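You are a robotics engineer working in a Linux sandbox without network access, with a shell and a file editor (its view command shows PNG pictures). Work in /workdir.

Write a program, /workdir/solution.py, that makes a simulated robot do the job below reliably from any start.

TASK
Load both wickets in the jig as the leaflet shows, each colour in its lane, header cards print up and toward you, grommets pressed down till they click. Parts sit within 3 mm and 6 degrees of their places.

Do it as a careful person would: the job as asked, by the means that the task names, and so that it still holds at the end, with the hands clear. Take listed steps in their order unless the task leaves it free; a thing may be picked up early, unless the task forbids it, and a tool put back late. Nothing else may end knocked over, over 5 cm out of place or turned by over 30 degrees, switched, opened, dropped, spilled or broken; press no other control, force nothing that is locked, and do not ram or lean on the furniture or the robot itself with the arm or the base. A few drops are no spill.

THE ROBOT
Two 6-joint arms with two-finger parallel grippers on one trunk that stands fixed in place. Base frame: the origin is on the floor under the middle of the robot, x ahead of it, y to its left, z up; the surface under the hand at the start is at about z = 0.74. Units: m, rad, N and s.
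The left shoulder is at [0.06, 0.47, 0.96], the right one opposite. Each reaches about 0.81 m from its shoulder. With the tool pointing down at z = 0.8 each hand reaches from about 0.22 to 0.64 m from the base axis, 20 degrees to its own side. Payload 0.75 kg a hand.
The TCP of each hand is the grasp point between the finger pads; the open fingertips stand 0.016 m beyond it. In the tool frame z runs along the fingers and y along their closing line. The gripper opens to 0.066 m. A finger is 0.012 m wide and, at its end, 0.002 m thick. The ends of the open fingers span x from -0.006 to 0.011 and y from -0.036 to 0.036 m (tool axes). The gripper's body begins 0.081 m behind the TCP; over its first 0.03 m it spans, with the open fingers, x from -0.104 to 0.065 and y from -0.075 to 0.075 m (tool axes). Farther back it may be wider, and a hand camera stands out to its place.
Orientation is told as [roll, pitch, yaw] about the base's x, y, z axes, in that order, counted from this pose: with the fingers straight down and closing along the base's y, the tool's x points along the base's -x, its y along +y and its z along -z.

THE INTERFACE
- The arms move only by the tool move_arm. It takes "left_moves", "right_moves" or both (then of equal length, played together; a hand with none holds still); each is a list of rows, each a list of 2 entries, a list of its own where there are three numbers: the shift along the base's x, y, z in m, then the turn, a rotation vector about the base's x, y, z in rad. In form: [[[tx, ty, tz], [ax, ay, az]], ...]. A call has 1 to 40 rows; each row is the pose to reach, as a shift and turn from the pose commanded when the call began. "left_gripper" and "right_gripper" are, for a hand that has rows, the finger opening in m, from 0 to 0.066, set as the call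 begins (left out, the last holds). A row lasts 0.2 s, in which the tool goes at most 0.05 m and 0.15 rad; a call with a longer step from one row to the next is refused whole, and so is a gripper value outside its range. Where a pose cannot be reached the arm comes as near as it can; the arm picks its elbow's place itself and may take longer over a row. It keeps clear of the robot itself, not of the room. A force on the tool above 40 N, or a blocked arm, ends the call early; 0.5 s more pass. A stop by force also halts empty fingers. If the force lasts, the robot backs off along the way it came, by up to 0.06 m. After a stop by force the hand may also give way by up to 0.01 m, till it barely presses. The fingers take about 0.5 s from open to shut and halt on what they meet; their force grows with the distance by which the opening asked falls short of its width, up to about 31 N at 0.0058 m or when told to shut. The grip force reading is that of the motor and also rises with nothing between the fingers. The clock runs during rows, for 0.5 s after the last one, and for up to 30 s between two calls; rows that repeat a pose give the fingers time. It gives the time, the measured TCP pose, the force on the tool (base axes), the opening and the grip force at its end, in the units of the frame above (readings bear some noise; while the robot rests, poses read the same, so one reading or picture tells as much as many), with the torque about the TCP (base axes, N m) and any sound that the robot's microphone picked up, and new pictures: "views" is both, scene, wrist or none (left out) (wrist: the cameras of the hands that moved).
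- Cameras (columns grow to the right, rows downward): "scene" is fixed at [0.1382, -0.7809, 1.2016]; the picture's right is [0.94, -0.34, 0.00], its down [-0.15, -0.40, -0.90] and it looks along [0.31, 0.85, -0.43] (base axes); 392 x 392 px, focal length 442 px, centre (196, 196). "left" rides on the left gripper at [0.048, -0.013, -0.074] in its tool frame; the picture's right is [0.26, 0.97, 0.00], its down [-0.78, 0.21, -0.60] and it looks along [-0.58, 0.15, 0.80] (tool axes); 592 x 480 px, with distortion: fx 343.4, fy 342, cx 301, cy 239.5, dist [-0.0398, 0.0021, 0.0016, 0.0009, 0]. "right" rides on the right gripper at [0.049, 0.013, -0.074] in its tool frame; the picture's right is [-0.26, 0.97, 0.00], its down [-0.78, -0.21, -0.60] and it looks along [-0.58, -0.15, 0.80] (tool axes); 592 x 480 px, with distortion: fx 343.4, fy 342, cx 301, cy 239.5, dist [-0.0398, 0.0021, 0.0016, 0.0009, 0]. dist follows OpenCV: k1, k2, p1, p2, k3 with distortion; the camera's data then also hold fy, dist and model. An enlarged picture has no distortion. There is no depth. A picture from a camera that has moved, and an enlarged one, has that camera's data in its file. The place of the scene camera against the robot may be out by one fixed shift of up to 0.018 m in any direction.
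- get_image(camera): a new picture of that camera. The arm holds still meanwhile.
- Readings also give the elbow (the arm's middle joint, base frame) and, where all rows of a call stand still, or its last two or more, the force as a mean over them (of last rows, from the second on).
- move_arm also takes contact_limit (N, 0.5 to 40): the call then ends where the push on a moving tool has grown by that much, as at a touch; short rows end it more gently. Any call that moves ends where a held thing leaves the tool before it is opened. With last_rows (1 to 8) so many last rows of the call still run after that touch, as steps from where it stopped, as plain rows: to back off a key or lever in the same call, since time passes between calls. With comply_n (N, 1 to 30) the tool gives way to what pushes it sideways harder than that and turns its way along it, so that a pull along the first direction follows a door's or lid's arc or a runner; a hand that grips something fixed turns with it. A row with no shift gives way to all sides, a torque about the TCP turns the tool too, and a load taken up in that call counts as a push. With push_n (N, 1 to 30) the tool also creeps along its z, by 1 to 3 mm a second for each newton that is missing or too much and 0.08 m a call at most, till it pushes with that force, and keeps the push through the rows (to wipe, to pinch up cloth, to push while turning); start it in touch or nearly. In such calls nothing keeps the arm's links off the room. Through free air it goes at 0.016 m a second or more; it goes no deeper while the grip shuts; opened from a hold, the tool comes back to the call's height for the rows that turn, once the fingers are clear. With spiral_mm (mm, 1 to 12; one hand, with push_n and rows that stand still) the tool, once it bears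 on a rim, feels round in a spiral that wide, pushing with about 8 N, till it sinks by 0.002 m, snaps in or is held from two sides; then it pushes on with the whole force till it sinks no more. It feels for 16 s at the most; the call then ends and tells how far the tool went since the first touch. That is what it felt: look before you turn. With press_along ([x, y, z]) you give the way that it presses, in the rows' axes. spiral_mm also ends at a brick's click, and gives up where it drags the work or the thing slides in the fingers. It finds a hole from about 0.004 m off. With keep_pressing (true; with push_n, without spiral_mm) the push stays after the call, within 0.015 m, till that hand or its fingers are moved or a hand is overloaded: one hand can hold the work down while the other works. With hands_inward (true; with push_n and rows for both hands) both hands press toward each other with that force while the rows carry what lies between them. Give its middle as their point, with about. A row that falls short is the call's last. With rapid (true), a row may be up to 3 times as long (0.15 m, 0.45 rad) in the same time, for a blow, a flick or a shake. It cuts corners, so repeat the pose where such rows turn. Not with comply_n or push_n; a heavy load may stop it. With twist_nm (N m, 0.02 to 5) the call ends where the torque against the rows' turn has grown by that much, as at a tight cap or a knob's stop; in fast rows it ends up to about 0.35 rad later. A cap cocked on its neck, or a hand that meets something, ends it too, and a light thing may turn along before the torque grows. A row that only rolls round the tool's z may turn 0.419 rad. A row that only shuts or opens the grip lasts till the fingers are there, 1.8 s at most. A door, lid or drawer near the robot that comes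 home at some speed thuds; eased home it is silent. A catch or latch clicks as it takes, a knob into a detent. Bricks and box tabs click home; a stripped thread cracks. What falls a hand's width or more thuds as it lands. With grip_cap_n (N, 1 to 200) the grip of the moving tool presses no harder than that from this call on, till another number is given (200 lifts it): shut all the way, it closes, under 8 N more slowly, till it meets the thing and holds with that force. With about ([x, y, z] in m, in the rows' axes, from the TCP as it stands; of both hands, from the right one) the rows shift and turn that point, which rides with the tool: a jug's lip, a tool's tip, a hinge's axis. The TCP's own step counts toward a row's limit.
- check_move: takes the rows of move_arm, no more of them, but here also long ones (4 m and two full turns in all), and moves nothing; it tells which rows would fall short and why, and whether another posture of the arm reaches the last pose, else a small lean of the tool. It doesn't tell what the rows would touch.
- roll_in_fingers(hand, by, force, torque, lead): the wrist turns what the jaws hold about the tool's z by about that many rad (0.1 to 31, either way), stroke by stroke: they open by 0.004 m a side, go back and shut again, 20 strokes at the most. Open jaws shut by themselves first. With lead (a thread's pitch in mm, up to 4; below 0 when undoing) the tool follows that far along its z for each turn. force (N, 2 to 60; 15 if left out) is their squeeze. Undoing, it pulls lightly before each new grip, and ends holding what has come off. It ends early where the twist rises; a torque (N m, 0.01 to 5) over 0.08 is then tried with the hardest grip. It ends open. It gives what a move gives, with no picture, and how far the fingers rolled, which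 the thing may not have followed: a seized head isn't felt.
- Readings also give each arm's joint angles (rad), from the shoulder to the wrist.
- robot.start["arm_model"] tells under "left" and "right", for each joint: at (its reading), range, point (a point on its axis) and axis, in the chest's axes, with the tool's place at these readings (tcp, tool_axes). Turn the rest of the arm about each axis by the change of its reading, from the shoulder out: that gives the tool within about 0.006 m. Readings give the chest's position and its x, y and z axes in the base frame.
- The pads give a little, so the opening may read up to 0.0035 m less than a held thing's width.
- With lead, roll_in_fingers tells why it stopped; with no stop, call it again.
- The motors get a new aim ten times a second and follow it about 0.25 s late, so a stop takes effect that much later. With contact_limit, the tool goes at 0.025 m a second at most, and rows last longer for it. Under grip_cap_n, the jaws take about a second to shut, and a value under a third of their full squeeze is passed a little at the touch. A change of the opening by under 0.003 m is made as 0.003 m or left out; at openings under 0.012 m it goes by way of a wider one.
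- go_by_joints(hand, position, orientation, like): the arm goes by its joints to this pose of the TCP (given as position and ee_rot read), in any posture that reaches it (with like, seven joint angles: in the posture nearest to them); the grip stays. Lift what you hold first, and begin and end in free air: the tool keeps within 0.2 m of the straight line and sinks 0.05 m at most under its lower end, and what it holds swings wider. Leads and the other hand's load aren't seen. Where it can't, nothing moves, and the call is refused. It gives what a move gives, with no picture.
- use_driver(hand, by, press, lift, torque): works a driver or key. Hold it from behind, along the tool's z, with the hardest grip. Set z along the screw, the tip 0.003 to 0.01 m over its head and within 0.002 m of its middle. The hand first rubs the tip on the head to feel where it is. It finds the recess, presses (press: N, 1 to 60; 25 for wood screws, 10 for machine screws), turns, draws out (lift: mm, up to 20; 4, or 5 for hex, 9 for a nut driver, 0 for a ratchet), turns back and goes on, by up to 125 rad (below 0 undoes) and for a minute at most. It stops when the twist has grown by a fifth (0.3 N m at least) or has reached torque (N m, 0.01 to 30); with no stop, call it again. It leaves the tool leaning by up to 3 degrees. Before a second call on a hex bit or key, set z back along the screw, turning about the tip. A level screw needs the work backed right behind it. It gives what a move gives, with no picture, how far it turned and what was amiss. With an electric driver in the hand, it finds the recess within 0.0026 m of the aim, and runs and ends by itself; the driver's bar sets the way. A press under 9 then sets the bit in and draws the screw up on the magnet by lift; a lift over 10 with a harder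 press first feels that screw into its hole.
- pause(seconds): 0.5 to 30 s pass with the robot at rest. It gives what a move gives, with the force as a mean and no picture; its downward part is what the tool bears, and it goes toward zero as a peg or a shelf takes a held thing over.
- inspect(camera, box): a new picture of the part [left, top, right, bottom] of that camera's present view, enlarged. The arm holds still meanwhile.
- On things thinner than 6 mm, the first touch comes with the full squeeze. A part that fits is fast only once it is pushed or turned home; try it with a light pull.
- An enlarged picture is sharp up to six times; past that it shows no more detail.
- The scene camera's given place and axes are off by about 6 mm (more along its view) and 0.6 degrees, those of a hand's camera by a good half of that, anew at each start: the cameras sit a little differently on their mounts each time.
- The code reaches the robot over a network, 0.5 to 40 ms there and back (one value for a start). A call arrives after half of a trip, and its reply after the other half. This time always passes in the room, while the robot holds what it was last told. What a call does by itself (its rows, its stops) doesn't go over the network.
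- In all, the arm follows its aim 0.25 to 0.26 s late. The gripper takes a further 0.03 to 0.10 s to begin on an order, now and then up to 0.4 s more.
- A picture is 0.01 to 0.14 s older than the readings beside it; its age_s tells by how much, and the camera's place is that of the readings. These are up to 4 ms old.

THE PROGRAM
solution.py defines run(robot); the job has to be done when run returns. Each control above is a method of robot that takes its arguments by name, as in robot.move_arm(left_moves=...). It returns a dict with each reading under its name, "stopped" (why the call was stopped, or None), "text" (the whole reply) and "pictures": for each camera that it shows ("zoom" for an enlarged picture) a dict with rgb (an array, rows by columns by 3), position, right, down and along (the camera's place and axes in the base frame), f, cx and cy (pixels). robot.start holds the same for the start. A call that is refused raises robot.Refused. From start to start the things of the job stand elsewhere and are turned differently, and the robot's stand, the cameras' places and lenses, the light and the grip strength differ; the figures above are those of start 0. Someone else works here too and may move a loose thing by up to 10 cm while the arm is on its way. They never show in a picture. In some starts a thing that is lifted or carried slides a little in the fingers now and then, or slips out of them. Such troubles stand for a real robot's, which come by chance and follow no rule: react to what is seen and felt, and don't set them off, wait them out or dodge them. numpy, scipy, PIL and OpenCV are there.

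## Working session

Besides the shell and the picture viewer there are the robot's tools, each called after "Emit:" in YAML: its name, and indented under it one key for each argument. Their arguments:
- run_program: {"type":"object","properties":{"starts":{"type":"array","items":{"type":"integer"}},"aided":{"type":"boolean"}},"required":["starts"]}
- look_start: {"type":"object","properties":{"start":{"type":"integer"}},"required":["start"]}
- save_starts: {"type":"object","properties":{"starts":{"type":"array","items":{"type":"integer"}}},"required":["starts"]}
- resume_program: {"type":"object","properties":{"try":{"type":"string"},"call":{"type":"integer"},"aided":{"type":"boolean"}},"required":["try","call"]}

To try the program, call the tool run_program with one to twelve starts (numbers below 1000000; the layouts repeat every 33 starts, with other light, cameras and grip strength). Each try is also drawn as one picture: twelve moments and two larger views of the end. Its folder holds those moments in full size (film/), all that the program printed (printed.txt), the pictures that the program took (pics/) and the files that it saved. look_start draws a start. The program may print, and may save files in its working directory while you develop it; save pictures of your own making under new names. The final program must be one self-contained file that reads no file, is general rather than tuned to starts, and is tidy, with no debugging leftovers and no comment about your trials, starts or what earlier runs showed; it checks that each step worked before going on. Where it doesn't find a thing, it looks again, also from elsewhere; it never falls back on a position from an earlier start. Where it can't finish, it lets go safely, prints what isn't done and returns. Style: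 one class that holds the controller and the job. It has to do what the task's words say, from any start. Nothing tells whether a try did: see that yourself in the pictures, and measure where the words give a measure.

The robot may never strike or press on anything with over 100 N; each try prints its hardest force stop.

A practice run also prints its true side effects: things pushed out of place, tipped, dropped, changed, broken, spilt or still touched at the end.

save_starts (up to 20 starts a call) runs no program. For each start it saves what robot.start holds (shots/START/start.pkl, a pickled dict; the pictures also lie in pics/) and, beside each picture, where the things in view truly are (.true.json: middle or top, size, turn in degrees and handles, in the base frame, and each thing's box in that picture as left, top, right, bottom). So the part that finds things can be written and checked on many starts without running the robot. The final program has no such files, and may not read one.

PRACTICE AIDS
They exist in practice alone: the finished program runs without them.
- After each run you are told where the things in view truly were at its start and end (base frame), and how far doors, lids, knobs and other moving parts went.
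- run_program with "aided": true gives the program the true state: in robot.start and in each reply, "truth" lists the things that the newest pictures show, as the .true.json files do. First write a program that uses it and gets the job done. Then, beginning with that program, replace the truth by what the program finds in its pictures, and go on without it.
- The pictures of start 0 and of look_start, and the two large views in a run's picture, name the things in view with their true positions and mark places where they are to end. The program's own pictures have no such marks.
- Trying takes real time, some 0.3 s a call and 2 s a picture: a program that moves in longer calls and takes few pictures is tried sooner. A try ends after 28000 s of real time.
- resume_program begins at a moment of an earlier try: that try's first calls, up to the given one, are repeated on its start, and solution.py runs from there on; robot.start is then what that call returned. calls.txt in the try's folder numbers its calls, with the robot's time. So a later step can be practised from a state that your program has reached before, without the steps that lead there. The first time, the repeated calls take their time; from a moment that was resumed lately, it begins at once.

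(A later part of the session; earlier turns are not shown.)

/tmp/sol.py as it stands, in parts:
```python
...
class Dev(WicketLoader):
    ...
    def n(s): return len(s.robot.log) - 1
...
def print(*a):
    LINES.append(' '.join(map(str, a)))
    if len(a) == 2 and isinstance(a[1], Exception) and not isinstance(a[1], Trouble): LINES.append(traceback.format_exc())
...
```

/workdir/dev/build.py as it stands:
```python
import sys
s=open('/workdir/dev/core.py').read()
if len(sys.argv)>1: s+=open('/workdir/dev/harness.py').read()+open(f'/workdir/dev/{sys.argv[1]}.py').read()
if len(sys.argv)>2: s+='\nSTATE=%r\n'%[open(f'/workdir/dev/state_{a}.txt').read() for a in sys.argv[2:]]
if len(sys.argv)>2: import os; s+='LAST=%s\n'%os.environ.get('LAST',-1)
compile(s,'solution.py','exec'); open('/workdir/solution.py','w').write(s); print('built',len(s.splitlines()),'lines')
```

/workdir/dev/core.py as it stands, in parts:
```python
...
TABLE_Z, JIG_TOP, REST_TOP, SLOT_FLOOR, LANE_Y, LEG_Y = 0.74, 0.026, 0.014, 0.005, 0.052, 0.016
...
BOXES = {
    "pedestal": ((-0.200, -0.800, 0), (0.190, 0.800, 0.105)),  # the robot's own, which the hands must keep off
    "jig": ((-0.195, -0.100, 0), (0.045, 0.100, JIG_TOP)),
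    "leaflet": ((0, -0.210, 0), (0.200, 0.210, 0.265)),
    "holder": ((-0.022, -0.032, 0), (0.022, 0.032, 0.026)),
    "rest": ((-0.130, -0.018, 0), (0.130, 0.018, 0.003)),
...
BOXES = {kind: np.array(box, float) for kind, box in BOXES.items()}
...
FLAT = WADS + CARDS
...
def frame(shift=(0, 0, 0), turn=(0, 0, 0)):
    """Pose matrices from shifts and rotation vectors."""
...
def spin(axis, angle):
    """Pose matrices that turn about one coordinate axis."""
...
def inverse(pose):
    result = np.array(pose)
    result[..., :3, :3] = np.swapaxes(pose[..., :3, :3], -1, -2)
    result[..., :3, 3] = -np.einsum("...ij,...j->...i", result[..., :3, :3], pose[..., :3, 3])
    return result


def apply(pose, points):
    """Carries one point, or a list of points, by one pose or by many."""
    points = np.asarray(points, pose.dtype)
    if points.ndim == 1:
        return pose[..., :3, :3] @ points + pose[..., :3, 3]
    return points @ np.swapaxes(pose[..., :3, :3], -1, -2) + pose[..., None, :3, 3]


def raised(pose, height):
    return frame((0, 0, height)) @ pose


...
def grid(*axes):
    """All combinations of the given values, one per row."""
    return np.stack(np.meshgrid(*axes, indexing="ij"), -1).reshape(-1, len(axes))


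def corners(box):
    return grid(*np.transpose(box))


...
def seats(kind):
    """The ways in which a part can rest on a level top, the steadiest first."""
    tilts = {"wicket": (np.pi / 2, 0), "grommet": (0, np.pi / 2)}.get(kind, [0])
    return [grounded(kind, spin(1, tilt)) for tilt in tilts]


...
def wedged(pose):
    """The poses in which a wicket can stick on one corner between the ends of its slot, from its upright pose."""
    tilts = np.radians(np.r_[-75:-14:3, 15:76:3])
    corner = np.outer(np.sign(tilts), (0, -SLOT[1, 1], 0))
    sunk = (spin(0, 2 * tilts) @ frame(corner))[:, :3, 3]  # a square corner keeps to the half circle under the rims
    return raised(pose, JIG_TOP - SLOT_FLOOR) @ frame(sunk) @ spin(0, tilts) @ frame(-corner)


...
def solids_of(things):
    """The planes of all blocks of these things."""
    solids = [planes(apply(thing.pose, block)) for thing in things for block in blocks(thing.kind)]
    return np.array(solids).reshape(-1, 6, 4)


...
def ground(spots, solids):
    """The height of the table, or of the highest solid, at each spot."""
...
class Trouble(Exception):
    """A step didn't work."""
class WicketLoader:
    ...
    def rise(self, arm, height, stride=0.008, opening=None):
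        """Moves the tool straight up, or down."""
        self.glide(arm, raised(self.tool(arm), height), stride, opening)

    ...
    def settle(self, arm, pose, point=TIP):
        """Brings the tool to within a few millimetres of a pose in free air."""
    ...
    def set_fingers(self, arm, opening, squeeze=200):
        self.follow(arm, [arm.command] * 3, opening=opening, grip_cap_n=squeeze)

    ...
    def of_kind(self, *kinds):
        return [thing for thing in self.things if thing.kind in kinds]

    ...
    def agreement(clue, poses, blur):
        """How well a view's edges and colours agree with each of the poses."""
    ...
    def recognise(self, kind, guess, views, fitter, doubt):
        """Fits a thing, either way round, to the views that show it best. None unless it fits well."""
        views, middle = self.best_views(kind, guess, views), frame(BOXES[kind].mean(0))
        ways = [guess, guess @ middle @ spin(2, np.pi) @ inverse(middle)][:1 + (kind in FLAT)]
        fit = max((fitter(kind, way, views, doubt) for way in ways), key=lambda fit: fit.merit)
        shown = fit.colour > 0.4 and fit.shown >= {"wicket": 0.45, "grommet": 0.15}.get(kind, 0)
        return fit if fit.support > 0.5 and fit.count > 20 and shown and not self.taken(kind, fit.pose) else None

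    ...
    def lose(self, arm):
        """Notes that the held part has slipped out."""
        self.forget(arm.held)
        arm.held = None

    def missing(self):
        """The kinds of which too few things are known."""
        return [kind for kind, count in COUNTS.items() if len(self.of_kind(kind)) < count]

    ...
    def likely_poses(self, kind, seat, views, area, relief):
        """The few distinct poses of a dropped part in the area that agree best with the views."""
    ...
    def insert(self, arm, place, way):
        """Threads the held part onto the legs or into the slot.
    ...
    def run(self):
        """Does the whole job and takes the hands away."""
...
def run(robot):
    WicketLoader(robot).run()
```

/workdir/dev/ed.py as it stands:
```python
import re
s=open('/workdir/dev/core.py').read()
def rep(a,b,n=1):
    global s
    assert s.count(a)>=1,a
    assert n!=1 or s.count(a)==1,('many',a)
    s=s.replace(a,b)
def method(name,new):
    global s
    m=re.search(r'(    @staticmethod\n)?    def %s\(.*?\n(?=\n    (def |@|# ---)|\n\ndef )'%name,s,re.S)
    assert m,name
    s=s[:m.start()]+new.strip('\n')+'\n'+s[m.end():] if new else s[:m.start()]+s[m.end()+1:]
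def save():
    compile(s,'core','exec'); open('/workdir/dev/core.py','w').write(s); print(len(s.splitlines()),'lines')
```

```bash
cd /workdir && cat dev/harness.py; for e in e2 e12 e13; do echo "#### $e"; cat dev/$e.py; done; echo "#### replay"; cat dev/replay.py; echo "#### ckpt"; cat dev/ckpt.py; echo "### judge"; cat dev/judge.py; echo "### seq"; cat dev/seq.py; cat dev/lseq.py
```

```text
# ======================= DEV HARNESS =======================
import pickle, time, traceback, sys
np.set_printoptions(precision=4, suppress=True, linewidth=200)
class Tap:
    """logs all calls; pictures are stored in the run's pics folder anyway"""
    def __init__(s, robot):
        s._r = robot; s.start = robot.start; s.Refused = robot.Refused; s.log = [('start', {}, s.strip(robot.start))]
    def strip(s, r):
        d = dict(r); d['pictures'] = {k: {a: b for a, b in p.items() if a != 'rgb'} for k, p in r.get('pictures', {}).items()}
        return d
    def __getattr__(s, name):
        f = getattr(s._r, name)
        def g(**k):
            try: r = f(**k)
            except s.Refused as e:
                s.log.append((name, k, {'refused': str(e)})); print('REFUSED', name, e); raise
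            s.log.append((name, k, s.strip(r)))
            if r.get('stopped'): print('  [%d] STOPPED' % (len(s.log) - 1), r['stopped'])
            odd = [x[:120] for x in r.get('text', '').split('\n') if x and not x.startswith(('left', 'right', 'chest', 'time', 'truth', 'stopped', 'stops so far', 'force stops', 'taken', 'heard: snap'))]
            if odd: print('  [%d] TEXT' % (len(s.log) - 1), odd)
            return r
        return g
def draw(view, kind, pose, solids=np.zeros((0, 6, 4)), im=None, col=(0, 255, 0)):
    if im is None: im = np.ascontiguousarray(np.clip(view.image * (0.6 + 0.4 * view.free[..., None]), 0, 255).astype('u1'))
    P, D = WicketLoader.visible_edges(view, kind, pose, solids, 5)
    for u in project(view, apply(inverse(view.camera) @ pose, P)):
        if abs(u).max() < 2000: cv2.circle(im, (int(u[0] + .5), int(u[1] + .5)), 0, col, -1)
    return im
def desc(r):
    h=r.hold; x=-h[:3,0]; tip=apply(h,TIP)
    yaw=np.degrees(np.arctan2(-h[0,1],h[1,1])); lean=np.degrees(np.arcsin(x[2]))
    return '%s %s c%.1f y%.0f l%.0f at(%.0f,%.0f,%.0f)%s'%(r.thing.kind[:4],r.arm.side[0],r.cost,yaw,lean,*(tip*1e3),'' if r.spot is None else ' VIA(%.0f,%.0f,%.0f,%.0f)'%(*(r.spot[:3,3]*1e3),np.degrees(heading(r.spot))))
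def six(T):
    d=twist(T); return '(%.1f %.1f %.1f|%.1f %.1f %.1f)'%(*(d[:3]*1e3),*np.degrees(d[3:]))
class Dev(WicketLoader):
    verbose = True
    fits = None
    def n(s): return len(s.robot.log) - 1
    def look(s, arm):
        v = super().look(arm); v.n = s.n(); return v
    def locate(s, kind, guess, views, spread, *a, **k):
        t = time.time(); f = super().locate(kind, guess, views, spread, *a, **k)
        if s.fits is None: s.fits = []
        s.fits.append(dict(kind=kind, guess=guess, pose=f.pose, support=f.support, views=[(v.n, v.arm.side, v.camera.copy(), v.focal, v.centre) for v in views]))
        if s.verbose:
            print('  [%d] #%d %s %s s%.2f n%d c%.1f %s' % (s.n(), len(s.fits) - 1, sys._getframe(1).f_code.co_name[:9], kind[:4], f.support, f.count, f.colour, six(inverse(guess) @ f.pose)))
        return f
    def truth_of(s, thing):
        if getattr(s, 'slot', None) is None: s.slot = inverse(s.arms[0].base)[:3, 3]; s.slot = np.array([0.48 if s.slot[0] < 0.505 else 0.53, round(s.slot[1] / 0.05) * 0.05, 0.74])
        key = {'holder': 'holder', 'leaflet': 'leaflet', 'rest': 'rest'}.get(thing.kind, thing.kind)
        c = s.slot + middle_of(thing.kind, thing.pose)
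        for l in s.robot.log[::-1]:
            if l[2].get('pictures'):
                T = [t for t in l[2].get('truth') or [] if key in t['name']]
                if T:
                    t = min(T, key=lambda t: length(c - t['centre'])); return 'true%s y%.0f t%.0f' % (((t['centre'] - c) * 1e3).round(), t['yaw'] + 90, t['tilt'])
                return ''
        return ''
    def add(s, kind, pose, astray=False):
        t = super().add(kind, pose, astray)
        if astray: print('  [%d] FOUND' % s.n(), kind, (middle_of(kind, pose) * 1e3).round(), 'y%.0f t%.0f' % (np.degrees(heading(pose)), np.degrees(np.arccos(pose[2, 2]))), s.truth_of(t))
        return t
    def best_fit(s, kind, views, area):
        t = time.time(); n = len(s.fits or []); f = super().best_fit(kind, views, area)
        print('  [%d] best_fit %s %.0fs #%d' % (s.n(), kind, time.time() - t, n), ' '.join('%.2f' % f['support'] for f in s.fits[n:]), '-> %.2f' % f.support if f else '')
        s.extra = getattr(s, 'extra', None) or []
        s.extra.append(dict(kind=kind, area=area, views=[(v.n, v.arm.side, v.q, v.opening) for v in views], things=[dict(vars(t)) for t in s.things], places=[(p.kind, p.pose) for p in s.places if not p.thing],
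                            arms=[{k: getattr(a, k) for k in ('base', 'offsets', 'mount', 'table_colour')} for a in s.arms]))
        return f
    def fill(s, place):
        s.verbose = place.kind in VERBOSE; s.at = [p is place for p in s.places].index(True)
        return super().fill(place)
    def travel(s, arm, goal, opening=None):
        drops = s.__dict__.setdefault('drops', {k: list(v) for k, v in globals().get('DROPS', {}).items()}); at = getattr(s, 'at', None)
        if arm.held and drops.get(at):
            share = drops[at].pop(0); follow = s.follow
            def cut(arm, wp, stride, opening):
                wp = np.array(wp); path = np.vstack([np.linspace(a, b, 20) for a, b in zip(wp, wp[1:])])
                d = np.cumsum(np.append(0, length(np.diff(s.tool(arm, path)[:, :2, 3], axis=0)) + 1e-5))
                follow(arm, list(path[:max(2, np.searchsorted(d, share * d[-1]))][::5]), stride)
            s.follow = cut
            try: super().travel(arm, goal, opening)
            finally: del s.follow
            print('  [%d] DROP' % s.n(), arm.held.kind, (middle_of(arm.held.kind, arm.held.pose) * 1e3).round())
            s.set_fingers(arm, min(arm.opening + 0.012, OPEN)); s.set_fingers(arm, 0)
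            raise Trouble('dropped')
        super().travel(arm, goal, opening)
    def grasp(s, r):
        print('[%d] PICK' % s.n(), desc(r) if hasattr(r, 'spot') else 'AGAIN ' + r.thing.kind); return super().grasp(r)
    def shows_print(s, view, header):
        r = super().shows_print(view, header)
        spots = grid(np.linspace(-0.016, -0.012, 5), np.linspace(-0.018, 0.018, 73), [BOXES["header"][1, 2]])
        pixels = project(view, apply(inverse(view.camera) @ header.pose, spots)).reshape(5, -1, 2)
        shades = np.log(sample(view.image, pixels)[..., 0] + 4)
        print("  [%d] PRINT %.3f %.2f" % (s.n(), np.percentile(abs(shades - cv2.blur(shades, (9, 1))), 60), sample(view.free, pixels).mean()))
        if globals().get('FLIP') and not getattr(s, 'flipped', 0): s.flipped = 1; return False
        return r
    def put_down(s, arm, spot):
        print('  [%d] put_down' % s.n(), six(spot)); super().put_down(arm, spot)
    def shove(s, route, light):
        thing = route.thing; p = thing.pose; print('[%d] SHOVE' % s.n(), route.shift * 1e3); super().shove(route, light); print('  [%d] shoved' % s.n(), six(inverse(p) @ thing.pose))
    def seat(s, arm, place):
        t = arm.held; super().seat(arm, place); f = s.fits[-1]
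        print('  [%d] seated' % s.n(), ((middle_of(t.kind, t.pose) - middle_of(t.kind, place.pose)) * 1e3).round(1), 's%.2f' % f['support'], s.truth_of(t), 'snap' * t.snapped)
    def thread(s, arm, mouth, depth):
        n = s.n(); super().thread(arm, mouth, depth)
        print('  [%d] thread x%d (%.1f %.1f %.1f)' % (s.n(), s.n() - n, *((arm.held.pose - mouth)[:3, 3] * 1e3)))
    def lower(s, arm, pose):
        n = s.n(); r = super().lower(arm, pose)
        if s.verbose or r > 0.003: print('  [%d] lower x%d (%.1f %.1f %.1f)' % (s.n(), s.n() - n, *((arm.held.pose - pose)[:3, 3] * 1e3)), s.reply[arm.side + '_wrist_force'])
        return r
    def follow(s, arm, *a, **k):
        super().follow(arm, *a, **k); who = sys._getframe(1).f_code.co_name
        if s.verbose and who == 'press' or who == 'shove': print('  [%d] %s' % (s.n(), who), ((arm.held.pose[:3, 3] if arm.held else apply(s.tool(arm), TIP)) * 1e3).round(1), s.reply[arm.side + '_wrist_force'])
    def read(s, reply):
        r = super().read(reply)
        if sys._getframe(1).f_code.co_name == 'shove': print('  [%d] shove' % s.n(), (apply(s.tool(s.active), TIP) * 1e3).round(1), s.reply[s.active.side + '_wrist_force'])
        return r
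    def set_fingers(s, arm, o, *a):
        super().set_fingers(arm, o, *a)
        if s.verbose and o == 0: print('  [%d] shut %.1f mm %.0f N' % (s.n(), arm.opening * 1e3, s.reply[arm.side + '_grip_force']))
_print = print; LINES = []
def print(*a):
    LINES.append(' '.join(map(str, a)))
    if len(a) == 2 and isinstance(a[1], Exception) and not isinstance(a[1], Trouble): LINES.append(traceback.format_exc())
def restore(tap):
    import base64, zlib
    states = [pickle.loads(zlib.decompress(base64.b64decode(x))) for x in STATE]
    state = min(states, key=lambda d: sum(length(a.q - np.array(tap.start[a.side + '_joint angles'])[a.joints] * a.signs) for a in d['arms']))
    job = Dev.__new__(Dev); job.__dict__.update(state); job.robot = tap; job.failures = (Trouble, tap.Refused, ValueError, IndexError, cv2.error); job.drops = {}; job.flipped = 1
    for arm in job.arms: arm.rectify = Dev.describe_arm(arm.side, job.start0).rectify
    job.read(tap.start); job.get_ready = lambda: None
    fill = job.fill; job.fill = lambda place: bool(place.thing) or fill(place)
    return job
def run(robot):
    tap = Tap(robot); job = restore(tap) if 'STATE' in globals() else Dev(tap); t = time.time(); LINES.clear()
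    try: experiment(job)
    except Exception: print(traceback.format_exc()); _print(LINES[-1][-600:])
    finally:
        if type(robot).__name__ == 'Fake': _print('\n'.join(LINES))
    _print('real %.0f s' % (time.time() - t), [x[:70] for x in LINES if x.startswith(('Trouble', 'Giving', 'Not done', 'Done'))][:8])
    if type(robot).__name__ != 'Fake':
        open('dev.txt', 'w').write('\n'.join(LINES) + '\n')
        pickle.dump(dict(log=tap.log, fits=job.fits, extra=getattr(job, 'extra', None)), open('log.pkl', 'wb'))
    return job
#### e2
VERBOSE = ()
class Enough(BaseException): pass
def experiment(job):
    job.verbose = False; old = job.recover; job.patience = 25
    def recover():
        if sum('SHOVE' in x or x.startswith('Trouble') for x in LINES) > 9: raise Enough
        old()
    job.recover = recover
    with suppress(Enough): job.run()
    job.robot.get_image(camera='scene')
#### e12
VERBOSE = ()
class Enough(BaseException): pass
def experiment(job):
    job.verbose = False; old = job.recover; job.patience = 30
    r = np.random.default_rng(int(1e4 * abs(job.robot.start['left_position'][0])))
    job.drops = {int(r.integers(10, 12)): [r.uniform(.1, 1)], int(r.integers(12, 14)): [r.uniform(.5, 1)]}
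    def recover():
        if sum('SHOVE' in x or x.startswith('Trouble') for x in LINES) > 14: raise Enough
        old()
    job.recover = recover
    with suppress(Enough): job.run()
    job.robot.get_image(camera='scene')
#### e13
VERBOSE = ()
class Enough(BaseException): pass
def experiment(job):
    job.verbose = False; old = job.recover; job.patience = 30; check = job.check_grip; todo = {3, 6, 8, 9}
    def recover():
        if sum('SHOVE' in x or x.startswith('Trouble') for x in LINES) > 14 or job.places[9].thing: raise Enough
        old()
    def check_grip(arm, view):
        check(arm, view)
        if sys._getframe(1).f_code.co_name == 'aim' and job.at in todo:
            todo.remove(job.at); print('  [%d] DROP' % job.n(), arm.held.kind)
            job.set_fingers(arm, min(arm.opening + 0.012, OPEN)); job.set_fingers(arm, 0); raise Trouble('dropped')
    job.recover = recover; job.check_grip = check_grip
    with suppress(Enough): job.run()
    job.robot.get_image(camera='scene')
#### replay
import pickle, glob, sys, cv2, numpy as np
sys.path.insert(0,'/workdir/dev')
from util import mont
def rundir(run): return glob.glob(f'/workdir/runs/{run}')[0]
import functools, os
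@functools.cache
def loadlog(run): return pickle.load(open(rundir(run)+'/log.pkl','rb'))
@functools.cache
def names(run):
    files=sorted({int(os.path.basename(f).split('_')[0]) for f in glob.glob(rundir(run)+'/pics/*.png')})
    ns=[i for i,l in enumerate(loadlog(run)['log']) if l[2].get('pictures')]
    assert len(ns)==len(files),(len(ns),len(files))
    return dict(zip(ns,files))
def picture(run,n,cam):
    return cv2.imread(f'{rundir(run)}/pics/{names(run)[n]:03d}_{cam}.png')[:,:,::-1].copy()
def reply(run,log,n):
    r=dict(log[n][2]); r['pictures']={k:dict(p,rgb=picture(run,n,k)) for k,p in r.get('pictures',{}).items()}; return r
class End(BaseException): pass
class Fake:
    offline=True
    class Refused(Exception): pass
    def __init__(s,run,stop=None):
        s.run=run; s.log=loadlog(run)['log']; s.i=0; s.start=reply(run,s.log,0); s.stop=stop or len(s.log)-1
    def __getattr__(s,name):
        def g(**k):
            s.i+=1
            if s.i>s.stop or s.log[s.i][0]!=name: raise End(f'end at {s.i} {name}')
            if 'refused' in s.log[s.i][2]: raise s.Refused(s.log[s.i][2]['refused'])
            return reply(s.run,s.log,s.i)
        return g
def module(exp=None,src=None):
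    import types
    m=types.ModuleType('sol')
    s=open(src).read() if src else open('/workdir/dev/core.py').read()+open('/workdir/dev/harness.py').read()+(open(f'/workdir/dev/{exp}.py').read() if exp else '')
    open('/tmp/sol.py','w').write(s)
    exec(compile(s,'/tmp/sol.py','exec'),m.__dict__); return m
def showfits(m,run,idx,cols=3,size=None,crop=None,fn='/workdir/dev/t.png',guess=False):
    D=loadlog(run); st=reply(run,D['log'],0); arms={s:m.WicketLoader.describe_arm(s,st) for s in m.SIDES}; ims=[];lab=[]
    for i in idx:
        f=D['fits'][i]
        for n,side,cam,focal,centre in f['views'][-2:]:
            im=cv2.remap(picture(run,n,side),*arms[side].rectify,cv2.INTER_CUBIC); v=m.Record(camera=cam,focal=focal,centre=centre)
            z=1
            if crop:
                c=m.project(v,m.apply(m.inverse(cam)@f['pose'],crop[1] if len(crop)>1 else m.BOXES[f['kind']].mean(0))); z=400/crop[0]
                M=np.array([[z,0,200-z*c[0]],[0,z,200-z*c[1]]]); im=cv2.warpAffine(im,M,(400,400),flags=cv2.INTER_CUBIC); v.focal=focal*z; v.centre=centre*z+M[:,2]
            if guess: m.draw(v,f['kind'],f['guess'],im=im,col=(255,255,0))
            ims.append(m.draw(v,f['kind'],f['pose'],im=im)); lab.append('#%d [%d] %s %.2f'%(i,n,f['kind'],f['support']))
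    mont(ims,cols,fn=fn,size=size,labels=lab)
#### ckpt
import sys,io,contextlib,base64,zlib,copy; sys.path.insert(0,'/workdir/dev')
from replay import *
run,call=sys.argv[1],int(sys.argv[2]); m=module(src=rundir(run)+'/solution.py')
old=m.WicketLoader.recover
def recover(s):
    if s.n()>=call:
        d={k:v for k,v in s.__dict__.items() if k not in ('robot','fits','reply','get_ready','fetch_grommet','fill','recover','follow','extra','failures')}
        if 'start0' not in d:
            st=s.robot.start; d['start0']=dict(st,pictures={k:dict(p,rgb=np.zeros(p['rgb'].shape,'u1')) for k,p in st['pictures'].items()})
        for a in s.arms: a.rectify=None; a.sightings=[]
        for l in s.lanes: l.views=[]
        open(f'/workdir/dev/state_{run}_{s.n()}.txt','w').write(base64.b64encode(zlib.compress(pickle.dumps(d))).decode())
        sys.stderr.write(f'checkpoint {run}_{s.n()}\n'); raise End
    old(s)
m.WicketLoader.recover=recover
with contextlib.redirect_stdout(io.StringIO()):
    try: m.run(Fake(run))
    except End as e: sys.stderr.write(str(e))
### judge
import sys,glob,pickle,json,numpy as np,re,os
J=json.load(open('/workdir/dev/jigs.json')); J.update({'3':(.48,.15),'4':(.48,-.1)})
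def judge(d):
    s=int(d.split('start')[-1]); x,y=J[str(s%33)]
    log=pickle.load(open(d+'/log.pkl','rb'))['log']; L=open(d+'/dev.txt').read().split('\n')
    P=[]
    for side,col in((.052,'blue'),(-.052,'pink')):
        P+=[('wicket',x,y+side,.786),('backing',x-.077,y+side,.768),(col,x-.077,y+side,.777),(col,x-.077,y+side,.791),('header',x-.005,y+side,.8),('grommet',x,y+side+.016,.808),('grommet',x,y+side-.016,.808)]
    out=[];worst=0
    for k,*c in P:
        got=None
        for l in log[::-1]:
            T=[t for t in (l[2].get('truth') or []) if k in t['name'] and np.linalg.norm((np.subtract(t['centre'],c))*(1,1,2.5))<.015] if l[2].get('pictures') else []
            if T: got=T[0]; break
        if not got: out.append('NO '+k); continue
        e=np.subtract(got['centre'],c)*1e3; yaw=(got['yaw']+180)%180-90 if k!='grommet' else 0; worst=max(worst,np.linalg.norm(e))
        if np.linalg.norm(e)>2.1 or abs(yaw)>3 or got['tilt']>3: out.append('%s%s y%.0f t%.0f'%(k,e.round(),yaw,got['tilt']))
    n=lambda w:sum(w in l for l in L)
    print(os.path.basename(d),'calls',len(log),'worst %.1f'%worst,out,'picks',n('PICK'),'threads',n('thread x'),'snaps',n('snap'),'troubles',n('Trouble'),[l[:150] for l in L if l.startswith(('Not done','Giving','Traceback'))])
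for a in sys.argv[1:]:
    for d in sorted(glob.glob(f'/workdir/runs/{a}*'),key=lambda d:int(d.split('start')[-1])):
        if os.path.exists(d+'/log.pkl'): judge(d)
### seq
import sys,glob,cv2,numpy as np,os
d=glob.glob(f'/workdir/runs/{sys.argv[1]}')[0]; tiles=[]; W=int(os.environ.get('W',5)); s=float(os.environ.get('S',.45))
for n in sys.argv[2:]:
    p=[q for q in glob.glob(d+'/pics/%03d_*.png'%int(n)) if 'scene' not in q][0]
    im=cv2.resize(cv2.imread(p),None,fx=s,fy=s,interpolation=cv2.INTER_AREA); cv2.putText(im,n,(2,14),0,.5,(0,255,255),1); tiles.append(im)
while len(tiles)%W: tiles.append(0*tiles[0])
cv2.imwrite('/workdir/dev/t.png',np.vstack([np.hstack(tiles[i:i+W]) for i in range(0,len(tiles),W)]))
import sys; sys.path.insert(0,'/workdir/dev')
from replay import *
ims=[];W=int(os.environ.get('W',6)); s=float(os.environ.get('S',.36))
for a in sys.argv[1:]:
    if '_' in a: run=a; continue
    N=names(run); lo,hi=map(int,a.split('-')) if '-' in a else (int(a),int(a))
    for n in [n for n in N if lo<=n<=hi]:
        cam=list(loadlog(run)['log'][n][2]['pictures'])[0]
        im=cv2.resize(picture(run,n,cam)[...,::-1],(int(592*s),int(480*s)),interpolation=cv2.INTER_AREA); cv2.putText(im,'%s:%d%s'%(run[-2:],n,cam[0]),(2,14),0,.5,(0,255,255),1); ims.append(im)
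while len(ims)%W: ims.append(0*ims[0])
cv2.imwrite('/workdir/dev/t.png',np.vstack([np.hstack(ims[i:i+W]) for i in range(0,len(ims),W)])); print(len(ims))
```

```bash
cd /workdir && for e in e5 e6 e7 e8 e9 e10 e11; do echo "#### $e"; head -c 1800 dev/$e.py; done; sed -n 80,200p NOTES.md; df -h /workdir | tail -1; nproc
```

```text
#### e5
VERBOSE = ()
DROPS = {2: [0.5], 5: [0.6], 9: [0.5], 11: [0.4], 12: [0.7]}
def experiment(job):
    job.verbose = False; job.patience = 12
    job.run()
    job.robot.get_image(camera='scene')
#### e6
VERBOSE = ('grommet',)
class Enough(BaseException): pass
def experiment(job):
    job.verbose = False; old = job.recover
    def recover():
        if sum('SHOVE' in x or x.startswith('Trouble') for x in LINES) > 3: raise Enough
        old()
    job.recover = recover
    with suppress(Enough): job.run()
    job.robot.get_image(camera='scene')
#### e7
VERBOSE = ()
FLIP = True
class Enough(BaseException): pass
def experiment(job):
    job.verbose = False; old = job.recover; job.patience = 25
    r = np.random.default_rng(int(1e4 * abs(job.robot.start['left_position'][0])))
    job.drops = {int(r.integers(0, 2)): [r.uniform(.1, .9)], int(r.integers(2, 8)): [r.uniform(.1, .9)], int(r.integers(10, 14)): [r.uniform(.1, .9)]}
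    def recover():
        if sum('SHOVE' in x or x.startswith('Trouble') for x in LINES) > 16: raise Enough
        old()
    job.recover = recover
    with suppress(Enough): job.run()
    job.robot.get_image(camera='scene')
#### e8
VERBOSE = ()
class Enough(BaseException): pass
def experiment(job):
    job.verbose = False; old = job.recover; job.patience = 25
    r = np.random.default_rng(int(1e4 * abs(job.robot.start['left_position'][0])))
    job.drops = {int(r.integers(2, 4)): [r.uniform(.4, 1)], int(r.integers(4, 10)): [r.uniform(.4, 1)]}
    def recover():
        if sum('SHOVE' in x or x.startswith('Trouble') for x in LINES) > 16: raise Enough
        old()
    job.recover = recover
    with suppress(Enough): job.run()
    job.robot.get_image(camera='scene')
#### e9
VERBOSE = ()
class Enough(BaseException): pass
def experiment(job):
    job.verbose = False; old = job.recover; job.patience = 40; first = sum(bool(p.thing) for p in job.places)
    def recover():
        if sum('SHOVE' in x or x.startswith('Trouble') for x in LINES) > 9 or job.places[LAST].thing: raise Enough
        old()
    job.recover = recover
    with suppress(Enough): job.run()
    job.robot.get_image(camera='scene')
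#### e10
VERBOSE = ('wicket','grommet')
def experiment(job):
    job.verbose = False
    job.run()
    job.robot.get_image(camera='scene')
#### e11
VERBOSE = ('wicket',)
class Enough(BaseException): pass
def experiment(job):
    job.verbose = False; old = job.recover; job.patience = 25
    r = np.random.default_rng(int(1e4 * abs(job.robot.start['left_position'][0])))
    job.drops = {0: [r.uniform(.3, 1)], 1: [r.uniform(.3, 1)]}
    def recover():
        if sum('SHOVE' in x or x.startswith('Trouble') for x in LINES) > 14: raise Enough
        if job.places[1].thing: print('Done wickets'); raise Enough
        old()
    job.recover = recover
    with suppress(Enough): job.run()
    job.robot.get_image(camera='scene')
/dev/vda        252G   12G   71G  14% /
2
```

```bash
cd /workdir && cat > /tmp/p.py <<'EOF'
import sys; sys.path.insert(0,'/workdir/dev')
import ed
from ed import rep, method, save
rep('''def planes(points):
''','''def hanging(kind, pose):
    """The poses in which a part can stick on the legs on its way down, tail low, from its pose at home."""
    rises, tilts = grid(np.arange(0, LEG_TOP - pose[2, 3], 0.002), np.radians(np.arange(30))).T
    poses = frame(np.outer(rises, (0, 0, 1))) @ pose @ spin(1, -tilts)
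    return poses[rises + BOXES[kind][0, 0] * np.sin(tilts) > -0.002]


def planes(points):
''')
rep('''def ring(centre, radius, count=16):
''','''def relief_of(solids, area):
    """A map of the heights in and round an area (low and high x, y)."""
    xs, ys = (np.arange(low - 0.1, high + 0.1, 0.002) for low, high in np.transpose(area))
    heights = np.float32(ground(grid(xs, ys), solids)).reshape(len(xs), -1)
    return Record(heights=heights, corner=np.float32([xs[0], ys[0]]), cell=0.002)


def ring(centre, radius, count=16):
''')
rep('''BOXES = {kind: np.array(box, float) for kind, box in BOXES.items()}
''','''BOXES = {kind: np.array(box, float) for kind, box in BOXES.items()}
LEG_TOP = SLOT_FLOOR + BOXES["wicket"][1, 2]
PROP = BOXES["wicket"] + np.outer((-1, 1), (0.004, 0.004, 0))  # legs too thick to pass between a part's spheres
''')
rep('''        top = JIG_TOP if place.kind == "wicket" else SLOT_FLOOR + BOXES["wicket"][1, 2]
''','''        top = JIG_TOP if place.kind == "wicket" else LEG_TOP
''')
method('best_fit','''
    def best_fit(self, kind, views, area):
        """The best fit, or None, of a thing that lies anyhow in the area.

        It may be in its place or stuck on the way there, lie on the table or on others, or be propped on the legs.
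        """
        guesses = [place.pose for place in self.places if place.kind == kind and not place.thing][:1]
        if guesses:
            poses = wedged(guesses[0]) if kind == "wicket" else hanging(kind, guesses[0])
            clues = [self.clues(view, kind, guesses[0], solids_of([])) for view in views]
            guesses.append(poses[sum(self.agreement(clue, poses, 3) for clue in clues).argmax()])
        solids = self.solids(without=self.of_kind("wicket", "leaflet"))
        props = [planes(apply(wicket.pose, corners(PROP))) for wicket in self.of_kind("wicket")
                 if kind in FLAT and (abs(wicket.pose[:2, 3] - area.mean(0)) < np.ptp(area, axis=0) / 2 + 0.1).all()]
        for seat, bearers in product(seats(kind), [solids, [*solids, *props]] if props else [solids]):
            guesses += self.likely_poses(kind, seat, views, area, relief_of(bearers, area))
        fits = filter(None, (self.recognise(kind, guess, views, self.fit_anyhow, 0.003) for guess in guesses))
        return max(fits, key=lambda fit: fit.merit, default=None)
''')
save()
EOF
python /tmp/p.py
cat > dev/e14.py <<'EOF'
VERBOSE = ()
class Enough(BaseException): pass
def experiment(job):
    job.verbose = False; old = job.recover; job.patience = 60; todo = set(globals().get('TODO', range(2, 10)))
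    r = np.random.default_rng(int(1e4 * abs(job.robot.start['left_position'][0])))
    thread, lower = job.thread, job.lower; mark = [None, 0, 0]
    def recover():
        done = sum(bool(p.thing) for p in job.places)
        if mark[0] != done: mark[:] = done, len(LINES), job.patience
        if sum('SHOVE' in x or x.startswith('Trouble') for x in LINES[mark[1]:]) > 7 or job.places[max(globals().get('TODO', [9]))].thing: raise Enough
        job.patience = min(job.patience, 6) if mark[2] > 6 else job.patience
        if not job.patience and job.missing(): raise Enough
        if LINES[-1].startswith('Trouble: dropped'): job.patience = 6
        old()
    def drop(arm, how):
        print('  [%d] DROP' % job.n(), how, arm.held.kind, (arm.held.pose[:3, 3] * 1e3).round(1))
        job.set_fingers(arm, min(arm.opening + 0.008, 0.0625)); job.lose(arm); raise Trouble('dropped')
    def my_thread(arm, mouth, depth):
        if job.at in todo:
            todo.remove(job.at); how = r.choice(list('AABBCD'))
            if how in 'AD':
                off = r.uniform(-1, 1, 3) * (0.005, 0.003, 0.002) if how == 'A' else r.uniform((-0.025, -0.003, 0), (-0.005, 0.003, 0.004))
                job.settle(arm, frame(off) @ raised(mouth, 0.008) @ inverse(arm.grip), arm.grip[:3, 3])
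            elif how == 'B': thread(arm, mouth, r.uniform(-0.004, 0.005))
            else:
                thread(arm, mouth, depth); job.rise(arm, -r.uniform(0, 0.012), 0.004)
            drop(arm, how)
        thread(arm, mouth, depth)
    job.recover = recover; job.thread = my_thread
    with suppress(Enough): job.run()
    job.robot.get_image(camera='scene')
EOF
python dev/build.py e14
```

```text
1952 lines
built 2130 lines
```

```bash
cd /workdir && sed -i "s/if LINES\[-1\].startswith/if LINES and LINES[-1].startswith/" dev/e14.py && python dev/build.py e14
```

```text
built 2130 lines
```

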